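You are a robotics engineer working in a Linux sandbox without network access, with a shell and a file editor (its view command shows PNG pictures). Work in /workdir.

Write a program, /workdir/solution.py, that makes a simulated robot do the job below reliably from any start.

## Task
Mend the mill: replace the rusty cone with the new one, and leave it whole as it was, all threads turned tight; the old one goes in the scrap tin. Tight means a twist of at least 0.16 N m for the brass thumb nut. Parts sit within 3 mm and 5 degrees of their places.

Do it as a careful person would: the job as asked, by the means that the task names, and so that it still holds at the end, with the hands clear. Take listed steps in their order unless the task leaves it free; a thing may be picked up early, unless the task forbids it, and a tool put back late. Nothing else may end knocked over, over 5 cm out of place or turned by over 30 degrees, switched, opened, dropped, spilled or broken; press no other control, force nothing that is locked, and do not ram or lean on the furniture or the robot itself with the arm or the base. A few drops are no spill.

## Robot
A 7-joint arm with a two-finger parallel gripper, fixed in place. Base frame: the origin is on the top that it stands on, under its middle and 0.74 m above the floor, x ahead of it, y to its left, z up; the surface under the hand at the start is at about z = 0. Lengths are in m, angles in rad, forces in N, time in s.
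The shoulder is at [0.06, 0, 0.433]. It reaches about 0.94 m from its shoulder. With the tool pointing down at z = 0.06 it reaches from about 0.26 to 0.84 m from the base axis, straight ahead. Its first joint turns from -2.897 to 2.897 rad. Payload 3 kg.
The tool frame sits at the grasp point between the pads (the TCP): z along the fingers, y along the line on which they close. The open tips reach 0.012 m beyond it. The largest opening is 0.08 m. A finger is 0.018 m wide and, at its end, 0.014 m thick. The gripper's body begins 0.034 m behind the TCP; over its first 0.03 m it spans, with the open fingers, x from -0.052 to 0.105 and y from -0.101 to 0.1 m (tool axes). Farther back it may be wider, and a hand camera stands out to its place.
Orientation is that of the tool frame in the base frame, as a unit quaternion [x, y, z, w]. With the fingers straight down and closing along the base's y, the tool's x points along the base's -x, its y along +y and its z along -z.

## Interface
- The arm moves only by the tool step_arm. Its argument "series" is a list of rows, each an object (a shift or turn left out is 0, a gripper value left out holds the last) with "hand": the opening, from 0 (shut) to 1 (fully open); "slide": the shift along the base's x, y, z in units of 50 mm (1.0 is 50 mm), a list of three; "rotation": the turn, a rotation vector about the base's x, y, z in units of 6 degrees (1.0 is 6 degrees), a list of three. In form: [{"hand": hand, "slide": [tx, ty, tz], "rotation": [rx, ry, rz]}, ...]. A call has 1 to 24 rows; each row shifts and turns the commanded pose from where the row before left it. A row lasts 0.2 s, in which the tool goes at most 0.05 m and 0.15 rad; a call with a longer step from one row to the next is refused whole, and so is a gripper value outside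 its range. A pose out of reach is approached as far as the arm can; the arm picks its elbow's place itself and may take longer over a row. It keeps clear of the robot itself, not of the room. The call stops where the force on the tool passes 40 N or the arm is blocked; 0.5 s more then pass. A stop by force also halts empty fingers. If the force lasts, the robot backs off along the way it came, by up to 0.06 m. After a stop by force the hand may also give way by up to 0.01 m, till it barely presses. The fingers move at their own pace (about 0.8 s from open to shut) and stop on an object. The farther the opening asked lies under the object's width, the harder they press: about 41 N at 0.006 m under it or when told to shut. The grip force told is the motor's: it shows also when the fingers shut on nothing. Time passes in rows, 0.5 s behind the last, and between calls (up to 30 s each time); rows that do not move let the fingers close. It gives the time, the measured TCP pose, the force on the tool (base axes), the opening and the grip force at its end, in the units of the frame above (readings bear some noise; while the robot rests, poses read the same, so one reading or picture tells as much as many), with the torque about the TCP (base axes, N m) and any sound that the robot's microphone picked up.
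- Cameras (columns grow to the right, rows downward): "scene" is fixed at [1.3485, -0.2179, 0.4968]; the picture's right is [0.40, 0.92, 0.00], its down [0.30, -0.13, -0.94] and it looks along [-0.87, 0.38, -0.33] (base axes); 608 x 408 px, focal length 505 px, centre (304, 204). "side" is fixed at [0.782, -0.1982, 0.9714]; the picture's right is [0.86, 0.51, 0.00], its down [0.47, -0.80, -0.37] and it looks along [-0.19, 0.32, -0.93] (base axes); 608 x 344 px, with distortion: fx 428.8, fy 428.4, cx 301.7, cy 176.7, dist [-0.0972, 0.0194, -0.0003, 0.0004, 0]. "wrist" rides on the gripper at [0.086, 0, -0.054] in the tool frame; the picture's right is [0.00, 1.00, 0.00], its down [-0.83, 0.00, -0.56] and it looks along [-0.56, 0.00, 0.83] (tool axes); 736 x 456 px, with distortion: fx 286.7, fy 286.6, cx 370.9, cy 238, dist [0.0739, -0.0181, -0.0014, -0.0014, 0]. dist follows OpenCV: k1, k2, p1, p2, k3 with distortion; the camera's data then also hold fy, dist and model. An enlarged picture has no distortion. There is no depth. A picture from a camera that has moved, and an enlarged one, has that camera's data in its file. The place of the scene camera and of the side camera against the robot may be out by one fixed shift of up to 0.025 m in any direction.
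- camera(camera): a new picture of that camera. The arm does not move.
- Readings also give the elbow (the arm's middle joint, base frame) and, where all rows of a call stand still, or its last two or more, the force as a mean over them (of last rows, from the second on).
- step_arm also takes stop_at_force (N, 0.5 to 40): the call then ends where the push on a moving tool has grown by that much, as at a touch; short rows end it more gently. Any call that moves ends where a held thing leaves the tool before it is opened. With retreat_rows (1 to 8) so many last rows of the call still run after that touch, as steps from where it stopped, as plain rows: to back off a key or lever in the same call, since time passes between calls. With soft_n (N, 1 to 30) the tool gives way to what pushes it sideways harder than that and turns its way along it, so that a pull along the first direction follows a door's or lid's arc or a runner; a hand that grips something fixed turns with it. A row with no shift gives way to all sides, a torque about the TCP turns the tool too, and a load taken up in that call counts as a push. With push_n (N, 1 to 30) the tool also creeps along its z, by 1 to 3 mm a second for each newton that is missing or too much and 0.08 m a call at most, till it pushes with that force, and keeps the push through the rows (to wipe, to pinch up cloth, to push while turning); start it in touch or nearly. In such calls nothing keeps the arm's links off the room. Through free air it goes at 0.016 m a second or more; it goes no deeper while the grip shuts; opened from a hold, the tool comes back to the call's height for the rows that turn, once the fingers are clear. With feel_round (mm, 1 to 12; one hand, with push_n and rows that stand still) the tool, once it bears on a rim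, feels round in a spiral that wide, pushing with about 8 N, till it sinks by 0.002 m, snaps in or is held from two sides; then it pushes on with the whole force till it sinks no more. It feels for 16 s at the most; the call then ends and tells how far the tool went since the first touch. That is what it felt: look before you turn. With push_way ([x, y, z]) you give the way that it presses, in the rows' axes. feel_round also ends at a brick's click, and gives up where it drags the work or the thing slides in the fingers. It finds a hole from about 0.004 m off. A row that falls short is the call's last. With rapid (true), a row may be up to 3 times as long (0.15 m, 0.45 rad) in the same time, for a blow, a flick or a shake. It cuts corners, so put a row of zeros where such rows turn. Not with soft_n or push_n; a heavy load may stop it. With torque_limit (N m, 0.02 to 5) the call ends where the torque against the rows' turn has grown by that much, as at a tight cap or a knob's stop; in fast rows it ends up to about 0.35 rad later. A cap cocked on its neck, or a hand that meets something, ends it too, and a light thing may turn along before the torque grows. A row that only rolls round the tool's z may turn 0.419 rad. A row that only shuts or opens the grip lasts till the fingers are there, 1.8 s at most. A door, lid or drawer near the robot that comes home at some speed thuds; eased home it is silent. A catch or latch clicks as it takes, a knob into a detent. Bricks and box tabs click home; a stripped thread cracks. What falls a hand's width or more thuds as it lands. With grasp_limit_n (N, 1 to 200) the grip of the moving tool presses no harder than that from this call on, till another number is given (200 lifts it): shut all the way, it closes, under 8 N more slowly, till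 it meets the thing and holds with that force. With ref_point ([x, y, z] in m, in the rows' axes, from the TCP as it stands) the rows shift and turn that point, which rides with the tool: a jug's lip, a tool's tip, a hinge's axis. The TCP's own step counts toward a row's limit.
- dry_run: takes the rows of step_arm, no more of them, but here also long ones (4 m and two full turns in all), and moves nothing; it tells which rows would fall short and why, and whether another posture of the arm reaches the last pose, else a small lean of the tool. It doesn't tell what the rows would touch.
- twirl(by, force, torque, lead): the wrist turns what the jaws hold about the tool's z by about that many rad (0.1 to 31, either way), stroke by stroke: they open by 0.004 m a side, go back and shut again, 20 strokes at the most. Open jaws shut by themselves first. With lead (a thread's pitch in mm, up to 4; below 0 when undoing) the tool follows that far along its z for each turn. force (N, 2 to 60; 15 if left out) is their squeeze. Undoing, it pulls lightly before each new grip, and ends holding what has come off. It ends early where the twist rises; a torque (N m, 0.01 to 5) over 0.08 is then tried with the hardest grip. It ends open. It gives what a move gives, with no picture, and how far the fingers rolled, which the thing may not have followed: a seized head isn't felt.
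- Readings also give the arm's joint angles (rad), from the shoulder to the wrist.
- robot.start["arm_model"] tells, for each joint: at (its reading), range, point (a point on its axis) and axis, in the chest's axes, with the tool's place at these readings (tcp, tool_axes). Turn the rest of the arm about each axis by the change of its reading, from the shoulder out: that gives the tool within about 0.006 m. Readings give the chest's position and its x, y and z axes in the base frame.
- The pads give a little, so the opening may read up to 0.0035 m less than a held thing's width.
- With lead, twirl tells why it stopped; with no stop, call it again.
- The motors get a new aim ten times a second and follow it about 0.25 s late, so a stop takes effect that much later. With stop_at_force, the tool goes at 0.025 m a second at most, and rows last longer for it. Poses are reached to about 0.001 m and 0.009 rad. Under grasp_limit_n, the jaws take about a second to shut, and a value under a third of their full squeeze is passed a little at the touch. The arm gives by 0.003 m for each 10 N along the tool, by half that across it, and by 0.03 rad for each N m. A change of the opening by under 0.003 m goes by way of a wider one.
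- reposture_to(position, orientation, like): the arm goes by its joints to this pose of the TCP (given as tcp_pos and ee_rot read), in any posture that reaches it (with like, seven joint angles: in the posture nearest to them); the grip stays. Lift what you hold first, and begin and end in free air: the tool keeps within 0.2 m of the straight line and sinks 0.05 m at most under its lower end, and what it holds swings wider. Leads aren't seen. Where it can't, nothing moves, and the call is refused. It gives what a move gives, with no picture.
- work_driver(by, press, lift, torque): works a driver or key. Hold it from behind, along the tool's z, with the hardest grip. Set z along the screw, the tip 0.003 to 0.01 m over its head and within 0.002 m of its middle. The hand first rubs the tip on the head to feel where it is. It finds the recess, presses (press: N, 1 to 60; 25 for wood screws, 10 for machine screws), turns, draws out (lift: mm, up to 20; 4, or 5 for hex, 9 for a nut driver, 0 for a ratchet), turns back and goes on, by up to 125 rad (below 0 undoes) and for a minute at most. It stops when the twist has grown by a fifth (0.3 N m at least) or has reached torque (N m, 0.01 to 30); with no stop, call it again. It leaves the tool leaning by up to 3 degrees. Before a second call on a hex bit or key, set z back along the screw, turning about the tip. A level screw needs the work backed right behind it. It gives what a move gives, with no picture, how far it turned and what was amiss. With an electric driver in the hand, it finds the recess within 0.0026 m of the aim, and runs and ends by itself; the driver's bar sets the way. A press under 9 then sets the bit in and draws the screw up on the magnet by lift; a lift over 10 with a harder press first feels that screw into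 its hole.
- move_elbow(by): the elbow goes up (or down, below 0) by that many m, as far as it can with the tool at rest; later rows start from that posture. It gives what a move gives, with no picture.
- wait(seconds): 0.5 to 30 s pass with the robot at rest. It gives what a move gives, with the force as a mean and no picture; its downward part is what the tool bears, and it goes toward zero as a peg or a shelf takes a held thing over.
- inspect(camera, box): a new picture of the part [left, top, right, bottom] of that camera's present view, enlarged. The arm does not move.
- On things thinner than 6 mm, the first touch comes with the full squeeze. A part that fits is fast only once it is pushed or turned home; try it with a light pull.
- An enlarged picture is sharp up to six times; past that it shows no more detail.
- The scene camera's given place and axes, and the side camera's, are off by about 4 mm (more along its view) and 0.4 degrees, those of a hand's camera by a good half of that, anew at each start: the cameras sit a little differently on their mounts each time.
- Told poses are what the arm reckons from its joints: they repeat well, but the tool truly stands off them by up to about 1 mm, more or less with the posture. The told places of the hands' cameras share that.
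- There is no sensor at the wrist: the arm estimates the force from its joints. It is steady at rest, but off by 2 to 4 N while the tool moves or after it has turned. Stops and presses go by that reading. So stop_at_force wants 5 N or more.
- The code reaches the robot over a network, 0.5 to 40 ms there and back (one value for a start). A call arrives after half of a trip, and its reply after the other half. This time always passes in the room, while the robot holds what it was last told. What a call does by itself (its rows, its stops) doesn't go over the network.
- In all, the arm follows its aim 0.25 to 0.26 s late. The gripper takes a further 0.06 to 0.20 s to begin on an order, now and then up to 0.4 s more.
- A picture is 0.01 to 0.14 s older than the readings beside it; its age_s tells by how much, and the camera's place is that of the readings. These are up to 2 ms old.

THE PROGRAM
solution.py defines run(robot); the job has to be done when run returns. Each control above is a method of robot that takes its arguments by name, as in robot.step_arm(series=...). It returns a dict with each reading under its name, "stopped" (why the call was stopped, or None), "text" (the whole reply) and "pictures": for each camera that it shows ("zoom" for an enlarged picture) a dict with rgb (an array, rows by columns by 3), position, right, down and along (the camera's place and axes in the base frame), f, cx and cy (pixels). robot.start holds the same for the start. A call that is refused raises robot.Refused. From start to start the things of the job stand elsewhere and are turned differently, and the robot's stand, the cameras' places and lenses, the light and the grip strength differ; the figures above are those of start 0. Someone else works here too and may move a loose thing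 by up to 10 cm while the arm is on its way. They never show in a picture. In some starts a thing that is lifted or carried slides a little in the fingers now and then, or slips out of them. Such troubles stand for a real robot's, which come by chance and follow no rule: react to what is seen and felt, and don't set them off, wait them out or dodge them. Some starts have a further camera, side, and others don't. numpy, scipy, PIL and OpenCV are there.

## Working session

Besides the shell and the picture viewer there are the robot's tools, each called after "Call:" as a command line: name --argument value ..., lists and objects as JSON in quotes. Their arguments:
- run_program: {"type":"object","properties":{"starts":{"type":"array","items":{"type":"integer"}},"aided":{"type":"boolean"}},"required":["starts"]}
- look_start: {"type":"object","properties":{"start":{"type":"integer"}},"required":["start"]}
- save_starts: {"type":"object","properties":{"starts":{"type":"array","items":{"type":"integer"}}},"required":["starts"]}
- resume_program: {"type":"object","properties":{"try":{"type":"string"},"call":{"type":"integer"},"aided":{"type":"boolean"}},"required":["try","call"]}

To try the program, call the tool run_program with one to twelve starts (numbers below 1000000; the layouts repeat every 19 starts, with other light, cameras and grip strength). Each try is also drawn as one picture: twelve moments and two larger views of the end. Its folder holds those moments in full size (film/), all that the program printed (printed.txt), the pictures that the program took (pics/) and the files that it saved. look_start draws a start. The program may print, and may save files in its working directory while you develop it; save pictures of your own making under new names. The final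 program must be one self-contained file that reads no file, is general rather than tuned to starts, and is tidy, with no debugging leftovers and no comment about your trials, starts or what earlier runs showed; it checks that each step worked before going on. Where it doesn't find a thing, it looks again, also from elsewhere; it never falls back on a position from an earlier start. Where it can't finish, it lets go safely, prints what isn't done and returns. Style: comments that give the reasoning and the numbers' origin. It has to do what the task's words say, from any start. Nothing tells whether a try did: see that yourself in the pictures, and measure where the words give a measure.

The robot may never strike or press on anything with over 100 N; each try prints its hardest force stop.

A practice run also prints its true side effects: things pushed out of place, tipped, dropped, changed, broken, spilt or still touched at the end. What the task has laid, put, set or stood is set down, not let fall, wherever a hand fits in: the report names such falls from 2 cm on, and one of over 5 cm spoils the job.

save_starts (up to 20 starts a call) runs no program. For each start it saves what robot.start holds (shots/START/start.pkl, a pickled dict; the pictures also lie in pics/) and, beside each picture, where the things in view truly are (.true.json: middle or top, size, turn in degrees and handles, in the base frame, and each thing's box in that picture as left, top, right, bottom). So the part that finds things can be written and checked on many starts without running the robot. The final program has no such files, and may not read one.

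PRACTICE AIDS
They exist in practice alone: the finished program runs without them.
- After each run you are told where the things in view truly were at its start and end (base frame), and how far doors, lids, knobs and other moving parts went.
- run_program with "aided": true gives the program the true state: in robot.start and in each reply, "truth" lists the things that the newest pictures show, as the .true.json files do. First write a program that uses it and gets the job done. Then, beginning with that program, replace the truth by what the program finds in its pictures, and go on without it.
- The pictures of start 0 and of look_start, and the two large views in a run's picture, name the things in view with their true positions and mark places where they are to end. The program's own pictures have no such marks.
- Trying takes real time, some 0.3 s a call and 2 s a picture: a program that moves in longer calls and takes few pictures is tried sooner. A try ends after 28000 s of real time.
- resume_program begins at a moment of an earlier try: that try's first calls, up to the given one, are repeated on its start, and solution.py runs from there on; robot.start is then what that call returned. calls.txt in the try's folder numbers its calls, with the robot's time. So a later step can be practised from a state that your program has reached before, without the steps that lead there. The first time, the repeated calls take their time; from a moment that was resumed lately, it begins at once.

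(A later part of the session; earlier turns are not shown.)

```bash
cd /workdir && wc -l src/*.py && cat mk.sh && cat src/h_job.py
```

```text
   57 src/a_head.py
  199 src/b_arm.py
   65 src/c_picture.py
  235 src/d_fit.py
  176 src/e_parts.py
  109 src/f_eyes.py
  105 src/g_table.py
  752 src/h_job.py
 1698 total
#!/bin/bash
cd /workdir; cat src/[a-z]_*.py dev/dbg.py dev/rec.py "$@" dev/tail.py > solution.py; python -m pyflakes solution.py 2>/dev/null | head; python -c "import ast;ast.parse(open('/workdir/solution.py').read())"


# ---------------------------------------------------------------------------------------------
# The job
# ---------------------------------------------------------------------------------------------

ROLLS = np.array([1.3, -0.8, -2.9])     # ends and middle of the last joint's range, kept 0.7 rad off its stops
STROKE = ROLLS[0] - ROLLS[2]
LEAD = PITCH * STROKE / (2 * np.pi)
BACK = 0.05                             # how far the fingers are drawn back from a part that they have stood up


class Job:
    def __init__(self, robot):
        self.robot, self.arm = robot, Arm(robot)
        self.eyes, self.kin = Eyes(robot, self.arm), self.arm.kin
        self.parts = make_parts()
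        self.nut, self.crank, self.lid, self.hopper, self.rusty, self.new, self.tin, self.body = self.parts
        self.mill, self.mill_yaw, self.views, self.table, self.hold, self.tight = None, 0.0, [], None, None, None

    # ----- Getting about -----

    def wound(self, yaw, place):
        """The same direction, with the whole turns that bring the last joint nearest to its middle."""
        middle = self.kin.bearing(place) - ROLLS[1]
        return middle + wrap(yaw - middle)

    def in_mill(self, part):
        return part.foot is not None and np.linalg.norm((part.foot - self.mill)[:2]) < 0.008

    def others(self, but):
        return [part for part in self.parts if part is not but and part.foot is not None]

    def solids(self, but, mill=True):
        """The solids that the hand has to miss; without the mill's own if the hand works on it."""
        hollow = but.foot is not None and self.in_tin(but.foot)
        return [solid for part in self.others(but) if mill or not self.in_mill(part)
                for solid in part.placed(TIN_WALLS if hollow and part is self.tin else None)]

    def judge(self, hold, foot, yaw, solids):
        """The room of hand and forearm with the part at `foot`, and the joints' margin; both 0 where that can't be done.

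        The room is a cautious one, below 0 over the leaflet's foot. Its face, which leans back by 27 degrees, is the limit.
        """
        tcp = hold.tcp(foot, yaw)
        postures = [self.kin.posture(at(tcp, z), yaw, hold.lean) for z in (tcp[2], TALL)]
        if any(q is None for q in postures) or headroom(tcp[2], hold.lean) < 0:
            return 0.0, 0.0
        hand, forearm = hand_balls(tcp, yaw, hold.lean, hold.opening), self.kin.forearm(postures[0])
        room, limit = (min(self.table.clearance(*balls, solids, slope) for balls in (hand, forearm)) for slope in (0.0, 0.4))
        if limit < 0 or np.any(forearm[0][:, 2] < forearm[1] + 0.01):
            return 0.0, 0.0
        return room, min(map(self.kin.margin, postures))

    def travel(self, place, yaw, lean=0.0):
        """Straight up, then across to above `place`, as low as lets the hand and its load clear everything."""
        arm, hangs = self.arm, self.hold.hangs if self.arm.holding else 0.0
        legs = [(*arm.aim[:2], arm.yaw, arm.lean), (*place[:2], yaw, lean)]
        if abs(lean - arm.lean) > 0.01 and abs(yaw - arm.yaw) > 0.5:        # only the upright hand can turn all round
            legs[1:1] = [(*self.within_reach(at(leg, 0))[:2], leg[2], 0.0) for leg in legs if abs(leg[3]) > 0.01]
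        way = np.vstack([np.linspace(start, end, 12) for start, end in zip(legs, legs[1:])])
        height = max(0.245, SPINDLE_TOP + 0.008 + hangs)
        if np.abs(way[:, 3]).max() > deg(47):       # the wrist then hangs lower than the fingers
            height = TALL + 0.1
        elif (self.table.lookup(self.table.air, way).min() < 0.09
              or min(self.table.clearance(*hand_balls(at(pose, height), *pose[2:], 0.05), []) for pose in way) < 0.02):
            height = TALL + max(0.02, hangs)
        if arm.aim[2] < height - 0.002:
            arm.move(at(arm.aim, height), speed=0.08)
        for leg in legs[1:]:
            arm.move(at(leg, height), *leg[2:])
            arm.raise_elbow()

    def within_reach(self, place):
        """The nearest place at which the hand can turn all round: 0.4 to 0.66 m from the shoulder's axis.

        It also stays within 0.34 m of the mill: the camera sweeps 0.13 m more, and the wall may be only 0.5 m off.
        """
        off = at(place - self.mill, 0)
        place = place - off * (1 - 0.34 / max(np.linalg.norm(off), 0.34))
        distance = np.clip(np.linalg.norm((place - self.kin.shoulder)[:2]), 0.4, 0.66)
        return at(self.kin.shoulder + distance * heading(self.kin.bearing(place)), place[2])

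    def stand_over(self, place):
        """Take the hand as nearly over that place as it can turn all round; a long way leads round the robot."""
        start, goal = self.kin.bearing(self.arm.aim), self.kin.bearing(place)
        for way in np.linspace(start, goal, int(abs(goal - start) / 1.2) + 2)[1:-1]:
            self.travel(self.kin.shoulder + 0.5 * heading(way), way)
        self.travel(self.within_reach(place), goal)
        return self.arm.aim

    def attempt(self, action):
        """Gives what the action gives; False, with the hand back up, if the empty hand is blocked on its way."""
        try:
            return action()
        except Blocked:
            if self.arm.holding:
                raise
            self.arm.line(at(self.arm.aim, TALL + 0.05), speed=0.05)
            return False

    def orbit(self, place):
        """Three enlarged pictures of that place, taken at a slant of 40 degrees from three sides."""
        arm, pictures, height = self.arm, [], TALL + 0.02
        arm.move(at(arm.aim, max(arm.aim[2], height)))
        back = min(0.67 * (height - place[2]), 0.55 * np.linalg.norm((place - self.kin.shoulder)[:2]))
        for way in self.kin.bearing(place) - ROLLS[1] + np.array([1.8, 0, -1.8]):
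            view = self.within_reach(at(place, height) - back * heading(way))
            yaw = self.wound(np.arctan2(*(place - view)[1::-1]), view)
            arm.move(view, np.clip(yaw, *self.kin.bearing(view) - ROLLS[::2] + [-0.3, 0.3]), 0.0)
            arm.raise_elbow()
            pictures.append(self.eyes.zoom(ring(place + UP * 0.02, 0.07), 0.01, finest=1700))
        return pictures

    def all_round(self, place, take):
        """Three pictures from that place, which between them see all sides."""
        arm, pictures = self.arm, []
        arm.move(place, lean=0.0)
        yaws = self.kin.bearing(place) - ROLLS
        for yaw in sorted(yaws, reverse=bool(arm.yaw > yaws[1])):
            arm.roll(yaw - arm.yaw, pace=0.25)
            pictures.append(take())
        if place[2] > TALL:
            arm.raise_elbow()
        return pictures

    # ----- Finding things -----

    def find_mill(self):
        """Its blue lid marks it. Look round from where the hand is, then from over other parts of the table."""
        arm = self.arm
        for place in [arm.aim] + [at(self.kin.shoulder + 0.5 * heading(way), 0.42) for way in (0, 0.7, -0.7)]:
            pictures = self.all_round(place, self.eyes.look)
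            for foot, _ in sightings(pictures, LID_EDGES[::3], upright(0), at(place, self.lid.seat), 0.55, 0.004, 30):
                self.mill, self.views = at(foot, 0), []
                arm.move(at(foot, arm.aim[2]), self.wound(arm.yaw, foot))
                if self.calibrate(0.29):
                    return
                arm.move(at(foot, 0.42))
        raise Trouble("the mill was not found")

    def calibrate(self, height):
        """Look at the mill from all sides at this height; this fixes its axis and the camera's error."""
        outline = ring(self.mill + UP * self.lid.seat, 0.046), ring(self.mill + UP * 0.19, 0.015)
        self.views += self.all_round(at(self.mill, height), lambda: self.eyes.zoom(np.vstack(outline), 0.012))
        axis = self.eyes.calibrate(self.views, self.mill + UP * self.nut.seat, self.mill + UP * self.lid.seat)
        if axis is None:
            return False
        self.mill = self.body.foot = at(axis, 0)
        self.mill_yaw = best_yaw(self.views[:3], CRANK_ARM, self.mill + UP * self.crank.seat)
        for part in self.parts[:5]:
            part.foot, part.yaw = self.mill + UP * part.seat, self.mill_yaw
        return True

    def blanked(self, pictures, but=None):
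        """The pictures without the things whose places are known. The tin stays, as things may lie in it."""
        for picture in pictures:
            for hull in [hull for part in self.others(but) if part is not self.tin for hull in part.hulls()]:
                picture.blank(hull)
        return pictures

    def standing(self, part, pictures, centre, reach):
        """Likely poses (foot, axes) of a part that stands on the table, best first."""
        edges, step, cap = part.edges[::3], 0.003, 30
        if part is self.tin:
            edges, step, cap = TIN_OUTLINE, 0.006, 20
        elif part.edges is CONE_BORE:
            edges, step, cap = CONE_BORE[::2], 0.002, 120
        found = sightings(pictures, edges, upright(part.turns), centre, reach, step, cap, count=30)
        return [pose for pose in found if self.table.lookup(self.table.top, pose[0])][:2]

    def survey(self):
        """Find and measure the mill, map the table, and find the tin and the new cone on it."""
        self.find_mill()
        pictures = self.all_round(at(self.mill, 0.42), self.eyes.look)
        self.body.yaw = best_yaw(pictures, BODY_EDGES, self.mill, high=np.pi / 2)
        self.table = Table(self.mill, self.blanked(pictures))
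        for part in (self.tin, self.new):
            for foot, axes in self.standing(part, pictures, self.mill, 0.48)[:1]:
                part.foot, part.yaw = foot, yaw_of(axes)
            self.find(part, lambda: self.glance(part), self.mill)
        self.table.update([self.tin, self.new])
        self.travel(self.mill, self.kin.bearing(self.mill) - ROLLS[1])
        self.arm.fingers(0.05)
        if not self.calibrate(0.215):
            raise Trouble("the mill could not be measured")

    def close_look(self, part, place, pictures, reach=0.03):
        """The pose of the part at that place, in a list, from the pictures and three more; empty if it isn't there."""
        slanted = self.attempt(lambda: self.orbit(place)) or []
        found = locate(pictures + (slanted if place[2] > 0.05 else self.blanked(slanted, part)), part.shape, place, reach, 0.0035)
        log('   close look', part.name, place, [round(pose[0], 2) for pose in found[:3]])
        # A part shows some 0.7 of its outline, the mirroring cone 0.5 or more; other things mostly match less.
        return [(foot, axes) for share, foot, axes in found[:1] if share > (0.48 if part is self.new else 0.53)]

    def on_mill(self, part, pictures):
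        """Poses of a part that has fallen back onto the mill. Mostly it is on the spindle, in reach of the usual grip."""
        foot = self.mill + UP * (NUT_REST if part is self.nut else part.seat)
        if part is self.hopper:
            yield from self.close_look(part, foot, pictures)
        if not (part is self.new and self.in_mill(self.rusty)):
            yield foot, turn(UP * (best_yaw(pictures, CRANK_ARM, foot) if part is self.crank else part.yaw))
        if part.shape is CONE_SHAPE and not self.in_mill(self.hopper):
            yield from self.close_look(part, at(foot, BOX_TOP), pictures, 0.06)

    def whereabouts(self, part, place):
        """Poses at which a part lost near `place` may be. When they are used up it looks again, farther and farther off."""
        steps = [i * heading(0) + j * heading(np.pi / 3) for i, j in product(range(-2, 3), repeat=2)]
        centres, seen = at(place, 0) + 0.2 * np.array(sorted(steps, key=np.linalg.norm)), []
        nearest = np.linalg.norm(centres - self.mill, axis=1).argmin()
        for index, centre in enumerate(centres):
            distance = np.linalg.norm((centre - self.kin.shoulder)[:2])
            if (self.table.lookup(self.table.signed(self.table.top), centre) < -0.05 or not 0.2 < distance < 0.9
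                    or np.linalg.norm(centre - self.mill) > 0.5):
                continue
            pictures = self.all_round(at(self.stand_over(centre), 0.33), lambda: self.eyes.zoom(ring(centre, 0.15), 0))
            if part is self.tin:
                yield from self.standing(part, self.blanked(pictures, part), centre, 0.15)
                continue
            if index == nearest:
                yield from self.on_mill(part, pictures)
            for share, foot, axes in locate(self.blanked(pictures, part), part.shape, centre, 0.15, 0.012)[:3]:
                middle = foot + axes @ part.shape.middle
                if share > 0.47 and all(np.linalg.norm(middle - other) > 0.025 for other in seen):
                    seen.append(middle)
                    for pose in self.close_look(part, at(middle, TIN_FLOOR * self.in_tin(middle)), pictures):
                        yield pose
                        seen.pop()      # it is there, but the hand failed: look at it anew from the next place

    def find(self, part, confirm, place=None):
        """Try `confirm` with the part where it was last seen, then wherever it may be.

        A part that has fallen over is first stood up, and one that no grip can get at is first pushed into the clear.
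        """
        for tries in range(10):
            if part.foot is not None:
                if self.attempt(confirm):
                    return
                place = part.foot
            say("looking for the", part.name)
            for foot, axes in self.whereabouts(part, place):
                stands = axes[2, 2] > np.cos(deg(5))
                part.foot, part.yaw = foot, yaw_of(axes)
                log('   pose', part.name, foot, 'tilt %.0f' % np.degrees(np.arccos(axes[2, 2]))); tr(self.arm, part.name)
                if part is self.rusty and self.in_tin(foot + axes @ part.shape.middle):
                    return
                if stands and self.attempt(confirm):
                    return
                if part is self.tin or stands and self.in_mill(part):
                    continue
                if self.rescue(part, foot, axes) or self.attempt(lambda: self.shove(part, foot, axes)):
                    # Look at it anew; but what still can't be taken after six tries may be something else.
                    if part.foot is not None or tries < 6:
                        place = self.arm.aim
                        break
            else:
                break
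        part.foot = None
        raise Trouble("the %s was not found in a pose in which it can be taken" % part.name)
< truncated lines 272-475 >
...lg.norm(np.linspace(feet, self.mill, 12) - at(other.foot, 0), axis=-1).min(0)
                merit += (0.07 if other in (self.new, self.tin) else 0.03) * np.minimum(passes, 0.18)
        for way in start + wrap(np.arange(12) * deg(30)):
            tcps = hold.tcp(feet, way)
            room = np.min([table.clearance(*hand_balls(places, way, hold.lean, hold.opening + 0.01), solids)
                           for places in (tcps, tcps - BACK * hand_axes(way, hold.lean)[:, 2])], 0)
            room = np.minimum(room, table.standing_room(part, feet, way + hold.twist, solids) - 0.005)
            # The joints are at ease with the wrist (0.2 m behind the TCP) 0.42 to 0.7 m from the shoulder's axis.
            wrists = tcps - 0.2 * hand_axes(way, hold.lean)[:, 2] - self.kin.shoulder
            strain = np.maximum(np.abs(np.linalg.norm(wrists[:, :2], axis=1) - 0.56) - 0.14, 0)
            yaws = self.wound(way, feet.T)
            # A short way without turning the hand keeps the load over the mill's edges for the least time.
            scores, room = merit - 0.2 * strain - 0.008 * np.abs(yaws - start), np.minimum(room, 0.025)
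            fits = (room > 0.008) & (strain < 0.08) & (np.abs(self.kin.bearing(feet.T) - yaws - ROLLS[1]) < STROKE / 2)
            ranked += [(scores[i] + room[i], room[i], i, yaws[i]) for i in np.flatnonzero(fits)]
        # The forearm and the joints are slow to judge, and can only lower a score: so take the best first.
        best, place, usual = -np.inf, None, Hold(part, part.grip.lean)
        for score, room, i, yaw in sorted(ranked, reverse=True)[:600]:
            if score <= best:
                break
            left, ease = self.judge(hold, feet[i], yaw, solids)
            score -= max(room - left, 0) + 0.04 * max(0.4 - ease, 0)
            if score > best and left > 0.008 and ease > 0.2:
                again = self.way_to_grip(usual, feet[i], yaw + hold.twist, solids)      # it has to be picked up there too
                if again is not None and self.judge(usual, feet[i], again, solids)[0] > 0.008:
                    best, place = score, (feet[i], yaw)
        return place

    def park(self, wish=None):
        """Stand the held part on the table, with the hand's yaw near to what it is or to the one wished for."""
        # If it bears too high at a second place as well, nothing is in the way, but it hangs askew in the fingers.
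        for early in (0.005, 0.04, 0.04):
            place = self.parking_place(self.hold, self.arm.yaw if wish is None else wish)
            if not place:
                break
            if self.set_down(*place, early):
                return True
            self.table.block(place[0])
        raise Trouble("there is no room to set down the %s" % self.hold.part.name)

    def carry(self, part, deliver, lean=None):
        """Take a part and deliver it, again if it slips out on the way. Gives what `deliver` gives."""
        lost = None
        for _ in range(6):
            try:
                if not self.arm.holding:
                    self.find(part, lambda: self.pick(part, part.grip.lean if lean is None else lean), lost)
                return deliver() if self.arm.holding else True
            except Dropped:
                say("the", part.name, "slipped out of the fingers")
                st(self.arm, 'DROP')
                part.yaw, lost = self.arm.yaw + self.hold.twist, self.hold.foot(self.arm.p, self.arm.yaw)
                self.arm.fingers(self.hold.opening)
        raise Trouble("the %s keeps slipping out of the fingers" % part.name)

    # ----- The scrap tin -----

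    def in_tin(self, point):
        return self.tin.foot is not None and np.all(np.abs((point - self.tin.foot) @ turn(UP * self.tin.yaw)) < (0.055, 0.045, 0.035))

    def tin_place(self, hold):
        """A place on the tin's floor, as near its middle as the arm's reach allows, and the hand's yaw; or None."""
        tin, ranked = self.tin, []
        inward = -heading(self.kin.bearing(tin.foot))
        for shift in (0.0, 0.024):      # the floor's shorter half is 0.052 m, the cone's radius 0.018 m
            foot = at(tin.foot + shift * inward, TIN_FLOOR)
            for yaw in self.kin.bearing(foot) - np.linspace(ROLLS[0], ROLLS[2], 15):
                room, ease = self.judge(hold, foot, yaw, self.solids(hold.part))
                if room > 0.005:
                    ranked.append((min(room, 0.03) + 0.04 * min(ease, 0.7) - 0.2 * shift, tuple(foot), yaw))
        return (np.array(max(ranked)[1]), max(ranked)[2]) if ranked else None

    def into_tin(self):
        """Stand the held cone in the tin. False if the tin isn't where it was, or too far for this hold."""
        place = self.tin_place(self.hold)
        if place:
            self.travel(self.hold.tcp(*place), place[1], self.hold.lean)
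            place = self.eyes.check(self.tin, 0.015) and self.tin_place(self.hold)
        return bool(place) and self.set_down(*place)

    def scrap(self):
        """Take the rusty cone out, with the lean of the hand that the tin's place asks for, and stand it in the tin."""
        for _ in range(3):
            leans = [lean for lean in deg([0, -15, -30]) if self.tin_place(Hold(self.rusty, lean))]
            if not leans:
                raise Trouble("the hand has no room at the tin")
            if self.carry(self.rusty, self.into_tin, leans[0]):
                return
            self.carry(self.rusty, self.park)
            self.find(self.tin, lambda: self.glance(self.tin))
            self.table.update([self.tin])
        raise Trouble("the rusty cone could not be set down in the tin")

    # ----- Work on the mill -----

    def thread(self, seat):
        """Lower the held part down the spindle, turned as it was, till its foot bears at that height."""
        arm, hold, part = self.arm, self.hold, self.hold.part
        turns = np.arange(part.turns or 24) * 2 * np.pi / (part.turns or 24)
        options = [(self.mill_yaw - hold.twist + turned, 8 * bool(turned and not part.turns)) for turned in turns]
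        yaw = self.roomiest(hold, at(self.mill, seat), options, self.solids(part, mill=False))
        if yaw is None:
            return False
        above, height = hold.tcp(at(self.mill, SPINDLE_TOP + part.depth + 0.003), yaw), seat + hold.grip[2]
        self.travel(above, yaw, hold.lean)
        arm.move(above, speed=0.08)
        arm.settle(above)
        felt = np.inf
        for _ in range(4):
            if arm.p[2] < height + 0.005 or not arm.touch(height + 0.004, force=7, speed=0.008):
                arm.touch(height - 0.008)
            st(arm, 'lower'); log('   above seat %.4f' % (arm.p[2] - height))
            # A part that has slid down in the fingers is seated with the hand still high: it sinks no more.
            if arm.p[2] < height + 0.0015 or felt - 0.0015 < arm.p[2] < height + part.depth - 0.003:
                self.let_go(seat)
                return True
            felt = arm.p[2]
            arm.feel_round(10)
            st(arm, 'feel'); log('   above seat %.4f' % (arm.p[2] - height))
        arm.line(at(above, arm.p[2] + 0.002), yaw, speed=0.02)
        return False

    def height_of(self, part):
        """The height of the foot of the topmost part, felt with a finger tip on each side of the spindle."""
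        arm, top, middle = self.arm, part.seat + part.height, self.kin.bearing(self.mill) - ROLLS[1]
        arm.move(at(arm.aim, max(arm.aim[2], top + 0.03)), speed=0.05)
        arm.move(at(self.mill, top + 0.03), middle + wrap(self.mill_yaw - middle, np.pi / 2), 0.0)
        arm.fingers(0.022)      # the square's corners pass between the tips, and the 0.03 m knobs don't
        arm.touch(top + TIPS - 0.006)
        height = part.seat + arm.p[2] - TIPS - top
        st(arm, 'top'); log('   above seat %.4f' % (height - part.seat), part.name)
        arm.move(arm.aim + UP * 0.002, speed=0.02)
        return height

    def square_cone(self):
        """The cone turns freely. Pinch its square, which stands out of the lid, to face the crank's way."""
        arm = self.arm
        yaw = arm.yaw + wrap(self.mill_yaw - arm.yaw, np.pi / 2)
        for askew in (0.0, 0.5, -0.5):      # pads that meet the corners don't turn it
            arm.roll(yaw + askew - arm.yaw)
            flats = abs(arm.fingers(0, 20) - 0.013) < 0.0012
            st(arm, 'square'); tr(arm, 'new cone')
            if flats:
                arm.roll(yaw - arm.yaw, pace=0.2)
            arm.fingers(0.024)
            if flats:
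                return True
        return False

    def mount(self):
        """Put the held part on its seat, and make sure that it is there."""
        part = self.hold.part
        if not self.thread(part.seat):
            return False
        if part is self.crank:
            self.arm.move(at(self.mill, 0.215), speed=0.05)
            picture = self.eyes.zoom(np.vstack(part.hulls()), 0.01, finest=1700)
            part.yaw = best_yaw([picture], CRANK_ARM, self.mill + UP * part.seat, self.mill_yaw - deg(30), self.mill_yaw + deg(30))
            log('   crank yaw', np.degrees(wrap(part.yaw - self.mill_yaw))); tr(self.arm, 'crank')
            return abs(wrap(part.yaw - self.mill_yaw)) < deg(3.5) and abs(self.height_of(part) - part.seat) < 0.002
        # The lid lies right only on a seated hopper, and the square shows only on a seated cone.
        return part is not self.lid or (abs(self.height_of(part) - part.seat) < 0.002 and self.square_cone())

    def build(self):
        """Put the parts on the spindle. What doesn't seat comes off again, with the part that it sits on."""
        stack, level = [self.new, self.hopper, self.lid, self.crank], 0
        for _ in range(14):
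            if self.carry(stack[level], self.mount):
                level += 1
                if level == len(stack):
                    return
                continue
            say("the", stack[level].name, "did not seat")
            self.carry(stack[level], self.park)
            if level > 1:
                level -= 1
                self.carry(stack[level], self.park)
        raise Trouble("the %s does not seat" % stack[level].name)

    def nut_is_free(self):
        """Try the gripped nut with a light pull: 3 mm of the arm's give are 10 N."""
        arm, start, height = self.arm, self.arm.aim, self.arm.p[2]
        arm.line(at(start, height + 0.003), speed=0.01)
        st(arm, 'pull')
        if arm.p[2] > height + 0.002:
            return True
        arm.line(start, speed=0.02)
        return False

    def grip_nut(self, foot, roll, squeeze):
        """Take a new grip on the nut, whose foot is at that height, with the last joint at `roll`."""
        arm = self.arm
        arm.fingers(0.038)
        arm.roll(self.kin.bearing(self.mill) - roll - arm.yaw)
        arm.move(at(self.mill, foot + self.nut.grip.point[2]), speed=0.03)
        arm.settle(arm.aim, 0.001)
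        if abs(arm.fingers(0, squeeze) - self.nut.grip.width) > 0.003:
            raise Trouble("the fingers did not find the nut")

    def unscrew(self, foot):
        """Turn off the nut, whose foot is at that height, stroke by stroke, and end holding it."""
        arm, nut = self.arm, self.nut
        for stroke in range(14):
            self.grip_nut(foot, ROLLS[0], 30 if stroke else 200)
            arm.roll(STROKE, LEAD)
            foot = min(foot + LEAD, NUT_REST)
            if foot > NUT_REST - 0.001 and self.nut_is_free():
                arm.fingers(0)
                self.take(Hold(nut, 0.0))
                return
        raise Trouble("the nut did not come off")

    def screw_on(self):
        """Set the nut on the spindle and run it down with a light grip, which slips at some 0.2 N m."""
        arm, nut = self.arm, self.nut
        for _ in range(3):
            if self.carry(nut, lambda: self.thread(NUT_REST)):
                break
            self.carry(nut, self.park)
        else:
            raise Trouble("the nut does not go on the spindle")
        foot = NUT_REST
        for _ in range(3):
            while foot > self.tight - LEAD / 2:
                self.grip_nut(max(foot, self.tight), ROLLS[2], 15)
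                arm.roll(-STROKE, -LEAD, pace=0.3)
                foot -= LEAD
            arm.fingers(0.038)
            foot = self.height_of(nut)
            if foot < self.tight + 0.0006:
                return
        raise Trouble("the nut does not run down the thread")

    def tighten(self):
        """Turn slowly with a hard grip till the twist has twice in a row risen to 0.3 N m at once."""
        arm, proofs = self.arm, 0
        for _ in range(8):
            # The arm's estimate of the twist drifts least at this end of the last joint's range.
            self.grip_nut(self.tight, ROLLS[2], 200)
            yaw = arm.yaw
            arm.roll(-1.2, pace=0.05, torque_limit=0.3)
            st(arm, 'tighten'); tr(arm, 'nut', 'crank'); log('   rolled', yaw - arm.yaw, arm.reply['wrist_torque'])
            proofs = proofs + 1 if "torque" in (arm.reply["stopped"] or "") and yaw - arm.yaw < 0.4 else 0
            if proofs >= 2:
                arm.fingers(0.045)
                if abs(self.height_of(self.nut) - self.tight) < 0.0006:
                    return
        raise Trouble("the nut did not come tight")

    # ----- The steps -----

    def take_apart(self):
        self.tight = self.height_of(self.nut)
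        self.unscrew(self.tight)
        for part in (self.nut, self.crank, self.lid, self.hopper):
            self.carry(part, self.park)

    def steps(self):
        return [("finding the mill, the tin and the new cone", self.survey),
                ("taking off the nut, the crank, the lid and the hopper", self.take_apart),
                ("putting the rusty cone in the tin", self.scrap),
                ("fitting the new cone, the hopper, the lid and the crank", self.build),
                ("screwing the nut on", self.screw_on),
                ("tightening the nut", self.tighten)]

    def stand_clear(self):
        """Set down what is held, failing that right where the hand is, and take the open hand up and away."""
        arm = self.arm
        with suppress(Trouble, self.robot.Refused):
            if arm.holding:
                self.park()
        with suppress(Trouble, self.robot.Refused):
            if arm.holding:
                arm.touch(0.0, speed=0.01)
        with suppress(Trouble, self.robot.Refused):
            arm.fingers(arm.gap + 0.012)
            arm.move(at(arm.aim, max(arm.aim[2], 0.35)), speed=0.08)


def run(robot):
    job = Job(robot)
    steps = job.steps()
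    try:
        while steps:
            steps[0][1]()
            steps.pop(0)
        say("The mill is mended, its nut is tight, and the rusty cone is in the tin.")
    except (Trouble, robot.Refused) as trouble:
        say("Stopped: %s. Not done: %s." % (trouble, "; ".join(words for words, _ in steps)))
    job.stand_clear()
```

```bash
cd /workdir && sed -n 270,478p src/h_job.py
```

```text
        ranked = []
        for yaw, cost in options:
            yaw = self.wound(yaw, foot)
            room, ease = self.judge(hold, foot, yaw, solids)
            if ease:
                ranked.append((min(room, 0.025) + 0.04 * min(ease, 0.6) - 0.002 * cost, yaw, room))
        log('   best yaw', hold.part.name, ranked and np.round(max(ranked), 3))
        return max(ranked)[1] if ranked else None

    def way_to_grip(self, hold, foot, yaw, solids):
        """The hand's yaw for taking a part in that pose: the usual one if there is room, else the roomiest; or None."""
        if hold.part.turns:
            options = [(yaw + turned, turned / 2) for turned in (0, np.pi)]
        else:
            options = [(yaw - hold.part.twist + turned, turned and 3) for turned in np.arange(24) * deg(15)]
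        return self.roomiest(hold, foot, options, solids)

    def pick(self, part, lean):
        """Take the part from where it is taken to be. False if it isn't there, or if the hand has no room."""
        arm, hold, mounted = self.arm, Hold(part, lean), self.in_mill(part)
        solids = self.solids(part, not mounted)
        yaw = self.way_to_grip(hold, part.foot, part.yaw, solids)
        if yaw is None:
            return False
        self.travel(hold.tcp(part.foot, yaw), yaw, lean)
        arm.fingers(hold.opening)
        # Loose things get moved, so look on the way down: from 0.1 m, then with the tips just clear of it.
        for above, span in () if mounted else ((0.1, 0.012), (0.035, 0.004)):
            arm.move(hold.tcp(part.foot, yaw) + UP * above, yaw, speed=0.1)
            seen = part.yaw
            if not self.eyes.check(part, span):
                return False
            yaw += part.yaw - seen
            if not self.judge(hold, part.foot, yaw, solids)[1]:
                return False
        hold.twist = part.twist = wrap(part.yaw - yaw)
        if not self.grasp(hold, hold.tcp(part.foot, yaw), yaw):
            return False
        if mounted and part is self.nut and not self.nut_is_free():     # resting on the spindle, it can catch the thread
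            self.unscrew(NUT_REST)
        return True

    def grasp(self, hold, tcp, yaw):
        """Come down on the part and shut the fingers. False if they land on something or read another width."""
        arm = self.arm
        arm.move(tcp + UP * 0.035, yaw, speed=0.1)
        arm.settle(arm.aim, 0.001)
        if arm.touch(tcp[2], force=8, speed=0.015):
            st(arm, 'touched')
            if arm.p[2] > tcp[2] + 0.006:
                return False
            tcp = at(tcp, arm.p[2] + 0.002)
        arm.settle(tcp)
        if abs(arm.fingers(0) - hold.width) > min(0.003, hold.width / 2):
            st(arm, 'width')
            arm.fingers(hold.opening)
            return False
        self.take(hold)
        return True

    def take(self, hold):
        self.hold, hold.part.foot = hold, None
        self.arm.take(hold.part)

    def rescues(self, part, foot, axes):
        """Ways (yaw, hold when taken, hold when set down) to stand up a part in any pose; the best first.

        The fingers close along the level line about which it has tipped, so leaning the hand back stands it up.
        """
        way, count, plans = np.arctan2(axes[1, 2], axes[0, 2]), 2, []
        if abs(axes[2, 2]) > np.cos(deg(7)):
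            way, count = yaw_of(axes), 4 if part.turns else 12
        leans, solids = deg(np.arange(-70, 81, 2.5)), self.solids(part)
        ground = BOX_TOP if foot[2] + (part.shape.points @ axes[2]).min() > 0.07 else 0.0
        for yaw in self.wound(way + np.arange(count) * 2 * np.pi / count, foot):
            tilt, local = np.arctan2(axes[:, 2] @ heading(yaw), axes[2, 2]), turn(-UP * yaw) @ axes
            twist = yaw_of(turn([0, -tilt, 0]) @ local)     # the part's turn against the hand, once it stands
            grip = part.spare_grip(tilt, twist)
            point = turn([0, tilt, 0]) @ grip.point
            point[2] = max(point[2], ground + CORNER - foot[2])
            hull = part.shape.points @ local.T - point
            for lean in leans[np.abs(wrap(leans - tilt - grip.lean)) <= grip.slack]:
                first = Hold(part, lean, grip._replace(point=point))
                room, ease = self.judge(first, foot, yaw, solids)
                for last in leans if ease else ():
                    swing, left = turn([0, last - lean, 0]), abs(wrap(tilt + last - lean))
                    height = max(-(hull @ swing[2]).min(), CORNER)
                    # It has to fall upright; failing that it is turned onto its side, or only moved to a clear place.
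                    rests = last == lean or abs(left - np.pi / 2) < deg(15) and abs(tilt) > deg(135)
                    if (left < part.shape.rights or rests) and headroom(height, last) > 0:
                        then = Hold(part, last, grip._replace(point=at(swing @ point, height)), twist)
                        then.hangs, then.rights = np.linalg.norm(hull, axis=1).max(), left < part.shape.rights
                        cost = left + (left > part.shape.rights) + 0.15 * (abs(lean - part.grip.lean) + abs(last - part.grip.lean))
                        plans.append((cost - 15 * min(room, 0.02) - 0.5 * min(ease, 0.6), yaw, first, then))
        return [plan[1:] for plan in sorted(plans, key=lambda plan: plan[0])]

    def rescue(self, part, foot, axes):
        """Take a part that leans, lies or is hemmed in, and stand it up in a clear place. False if no grip has room."""
        arm, tried = self.arm, []
        for yaw, first, then in self.rescues(part, foot, axes):
            if len(tried) == 8 or any(abs(then.lean - lean) < deg(8) and abs(yaw - way) < 0.1 for way, lean in tried):
                continue
            tried.append((yaw, then.lean))
            # What can't be stood up at once is given a quarter turn as well, for a better chance the next time.
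            wish = yaw if then.rights else self.wound(yaw + np.pi / 2, foot)
            log('   askew', part.name, 'yaw, lean, last', np.degrees([yaw, first.lean, then.lean]), first.tcp(foot, yaw), then.grip)
            if self.parking_place(then, wish):
                break
        else:
            return False

        def take():
            tcp = first.tcp(foot, yaw)
            self.travel(tcp, yaw, first.lean)
            arm.fingers(first.opening + 0.006)
            arm.move(tcp + UP * 0.06, speed=0.1)
            return self.grasp(then, tcp, yaw)

        part.foot = None
        if not self.attempt(take):
            return True
        outward = at(foot - self.mill, 0)
        if 0.06 < np.linalg.norm(outward) < 0.12:       # its edge may lie under the board that tops the box
            arm.move(arm.aim + 0.012 * (outward / np.linalg.norm(outward) + UP), speed=0.03)
        self.park(wish)
        arm.move(arm.aim - BACK * arm.R[:, 2], speed=0.03)      # out along the fingers: the part may lean on them
        return True

    def shoves(self, part, points):
        """Ways (TCPs along the stroke, yaw, lean) to push the part with these corners into the clear; the best first."""
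        table, solids, middle, ranked = self.table, self.solids(part), at(points.mean(0), 0), []
        for way, length in product(map(heading, self.body.yaw + np.arange(24) * deg(15)), (0.07, 0.035)):
            before, *after = [table.clearance(points + step * way, 0, solids) for step in np.linspace(0, length, 4)]
            goal = middle + length * way
            if min(after) > min(before, 0.005) - 0.004 and table.lookup(table.room, goal) > 0.03:
                merit = length + min(after[-1], 0.05) + 0.3 * min(np.linalg.norm(goal - self.mill), 0.2)
                ranked.append((merit - 0.3 * np.linalg.norm(goal - self.within_reach(goal)), length, tuple(way)))
        itself = [Solid(x, y, 0.0, z) for x, y, z in points[::3]]
        for _, length, way in sorted(ranked, reverse=True):
            stroke = middle + np.outer(np.linspace(-0.02, length - 0.01, 3) + ((points - middle) @ way).min(), way)
            # The tips pass just over the table, or else over the mill's plate.
            for height, lean, roll in product(CORNER + np.array([0.002, 0.012]), deg([0, 25, -25]), np.linspace(*ROLLS[::2], 17)):
                hold, yaw = Hold(part, lean, Grip(UP * height, 0.0, 0.0)), self.kin.bearing(middle) - roll
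                if (height < points[:, 2].max() + 0.005
                        and table.clearance(*hand_balls(stroke[0] + UP * height, yaw, lean, 0.0), solids + itself, 0.4) > 0.002
                        and all(self.judge(hold, place, yaw, solids)[1] for place in stroke)):
                    yield stroke + UP * height, yaw, lean

    def shove(self, part, foot, axes):
        """Push a part along the table with the shut fingers. False if there is no room for that."""
        arm, plans = self.arm, self.shoves(part, foot + part.shape.points @ axes.T) if foot[2] < 0.06 else []
        for stroke, yaw, lean in plans:
            log('   shove', part.name, stroke[0], stroke[-1], np.degrees([yaw, lean]))
            part.foot = None
            self.travel(stroke[0], yaw, lean)
            arm.fingers(0, 15)
            arm.move(stroke[0] + UP * 0.06, speed=0.1)
            if not arm.touch(stroke[0][2], force=8, speed=0.015):
                arm.line(stroke[-1], speed=0.02, eased=False, stop_at_force=10)
            st(arm, 'shoved')
            return True
        return False

    def let_go(self, height):
        """Open the fingers round a part that stands at this height, and note where it does."""
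        arm, part = self.arm, self.hold.part
        part.foot, part.yaw = at(self.hold.foot(arm.p, arm.yaw), height), arm.yaw + self.hold.twist
        arm.fingers(self.hold.opening)

    def set_down(self, foot, yaw, early=0.005):
        """Stand the held part at that place, with the hand at that yaw. False if it bears more than `early` too high."""
        arm, hold = self.arm, self.hold
        tcp = hold.tcp(foot, yaw)
        self.travel(tcp, yaw, hold.lean)
        arm.move(tcp + UP * 0.05)
        if arm.touch(tcp[2] + hold.part.depth + 0.005, force=8, speed=0.02):
            if arm.p[2] > tcp[2] + hold.part.depth + early:
                return False
        elif not arm.touch(tcp[2] - 0.012):
            return False
        self.let_go(foot[2])
        return True

    def parking_place(self, hold, start):
        """A place on bare wood and a yaw of the hand, where the held part and the hand both have room; or None."""
        part, table, solids, ranked = hold.part, self.table, self.solids(hold.part), []
        feet = grid(self.mill, 0.34, 0.015).reshape(-1, 3)
        feet = feet[table.lookup(table.room, feet) > 0.02]
        feet = feet[table.lookup(table.air, np.linspace(feet, self.mill, 12)).min(0) > 0.04]
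        # Near the mill is best, but away from the table's edge, and not by way of other things: a cone topples at a nudge.
        merit = 0.1 * np.minimum(table.lookup(table.room, feet), 0.08) - 0.09 * np.linalg.norm(feet - self.mill, axis=1)
        for other in self.others(part):
            if not self.in_mill(other):
                passes = np.linalg.norm(np.linspace(feet, self.mill, 12) - at(other.foot, 0), axis=-1).min(0)
                merit += (0.07 if other in (self.new, self.tin) else 0.03) * np.minimum(passes, 0.18)
        for way in start + wrap(np.arange(12) * deg(30)):
            tcps = hold.tcp(feet, way)
            room = np.min([table.clearance(*hand_balls(places, way, hold.lean, hold.opening + 0.01), solids)
                           for places in (tcps, tcps - BACK * hand_axes(way, hold.lean)[:, 2])], 0)
            room = np.minimum(room, table.standing_room(part, feet, way + hold.twist, solids) - 0.005)
            # The joints are at ease with the wrist (0.2 m behind the TCP) 0.42 to 0.7 m from the shoulder's axis.
            wrists = tcps - 0.2 * hand_axes(way, hold.lean)[:, 2] - self.kin.shoulder
            strain = np.maximum(np.abs(np.linalg.norm(wrists[:, :2], axis=1) - 0.56) - 0.14, 0)
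            yaws = self.wound(way, feet.T)
            # A short way without turning the hand keeps the load over the mill's edges for the least time.
            scores, room = merit - 0.2 * strain - 0.008 * np.abs(yaws - start), np.minimum(room, 0.025)
            fits = (room > 0.008) & (strain < 0.08) & (np.abs(self.kin.bearing(feet.T) - yaws - ROLLS[1]) < STROKE / 2)
            ranked += [(scores[i] + room[i], room[i], i, yaws[i]) for i in np.flatnonzero(fits)]
        # The forearm and the joints are slow to judge, and can only lower a score: so take the best first.
```

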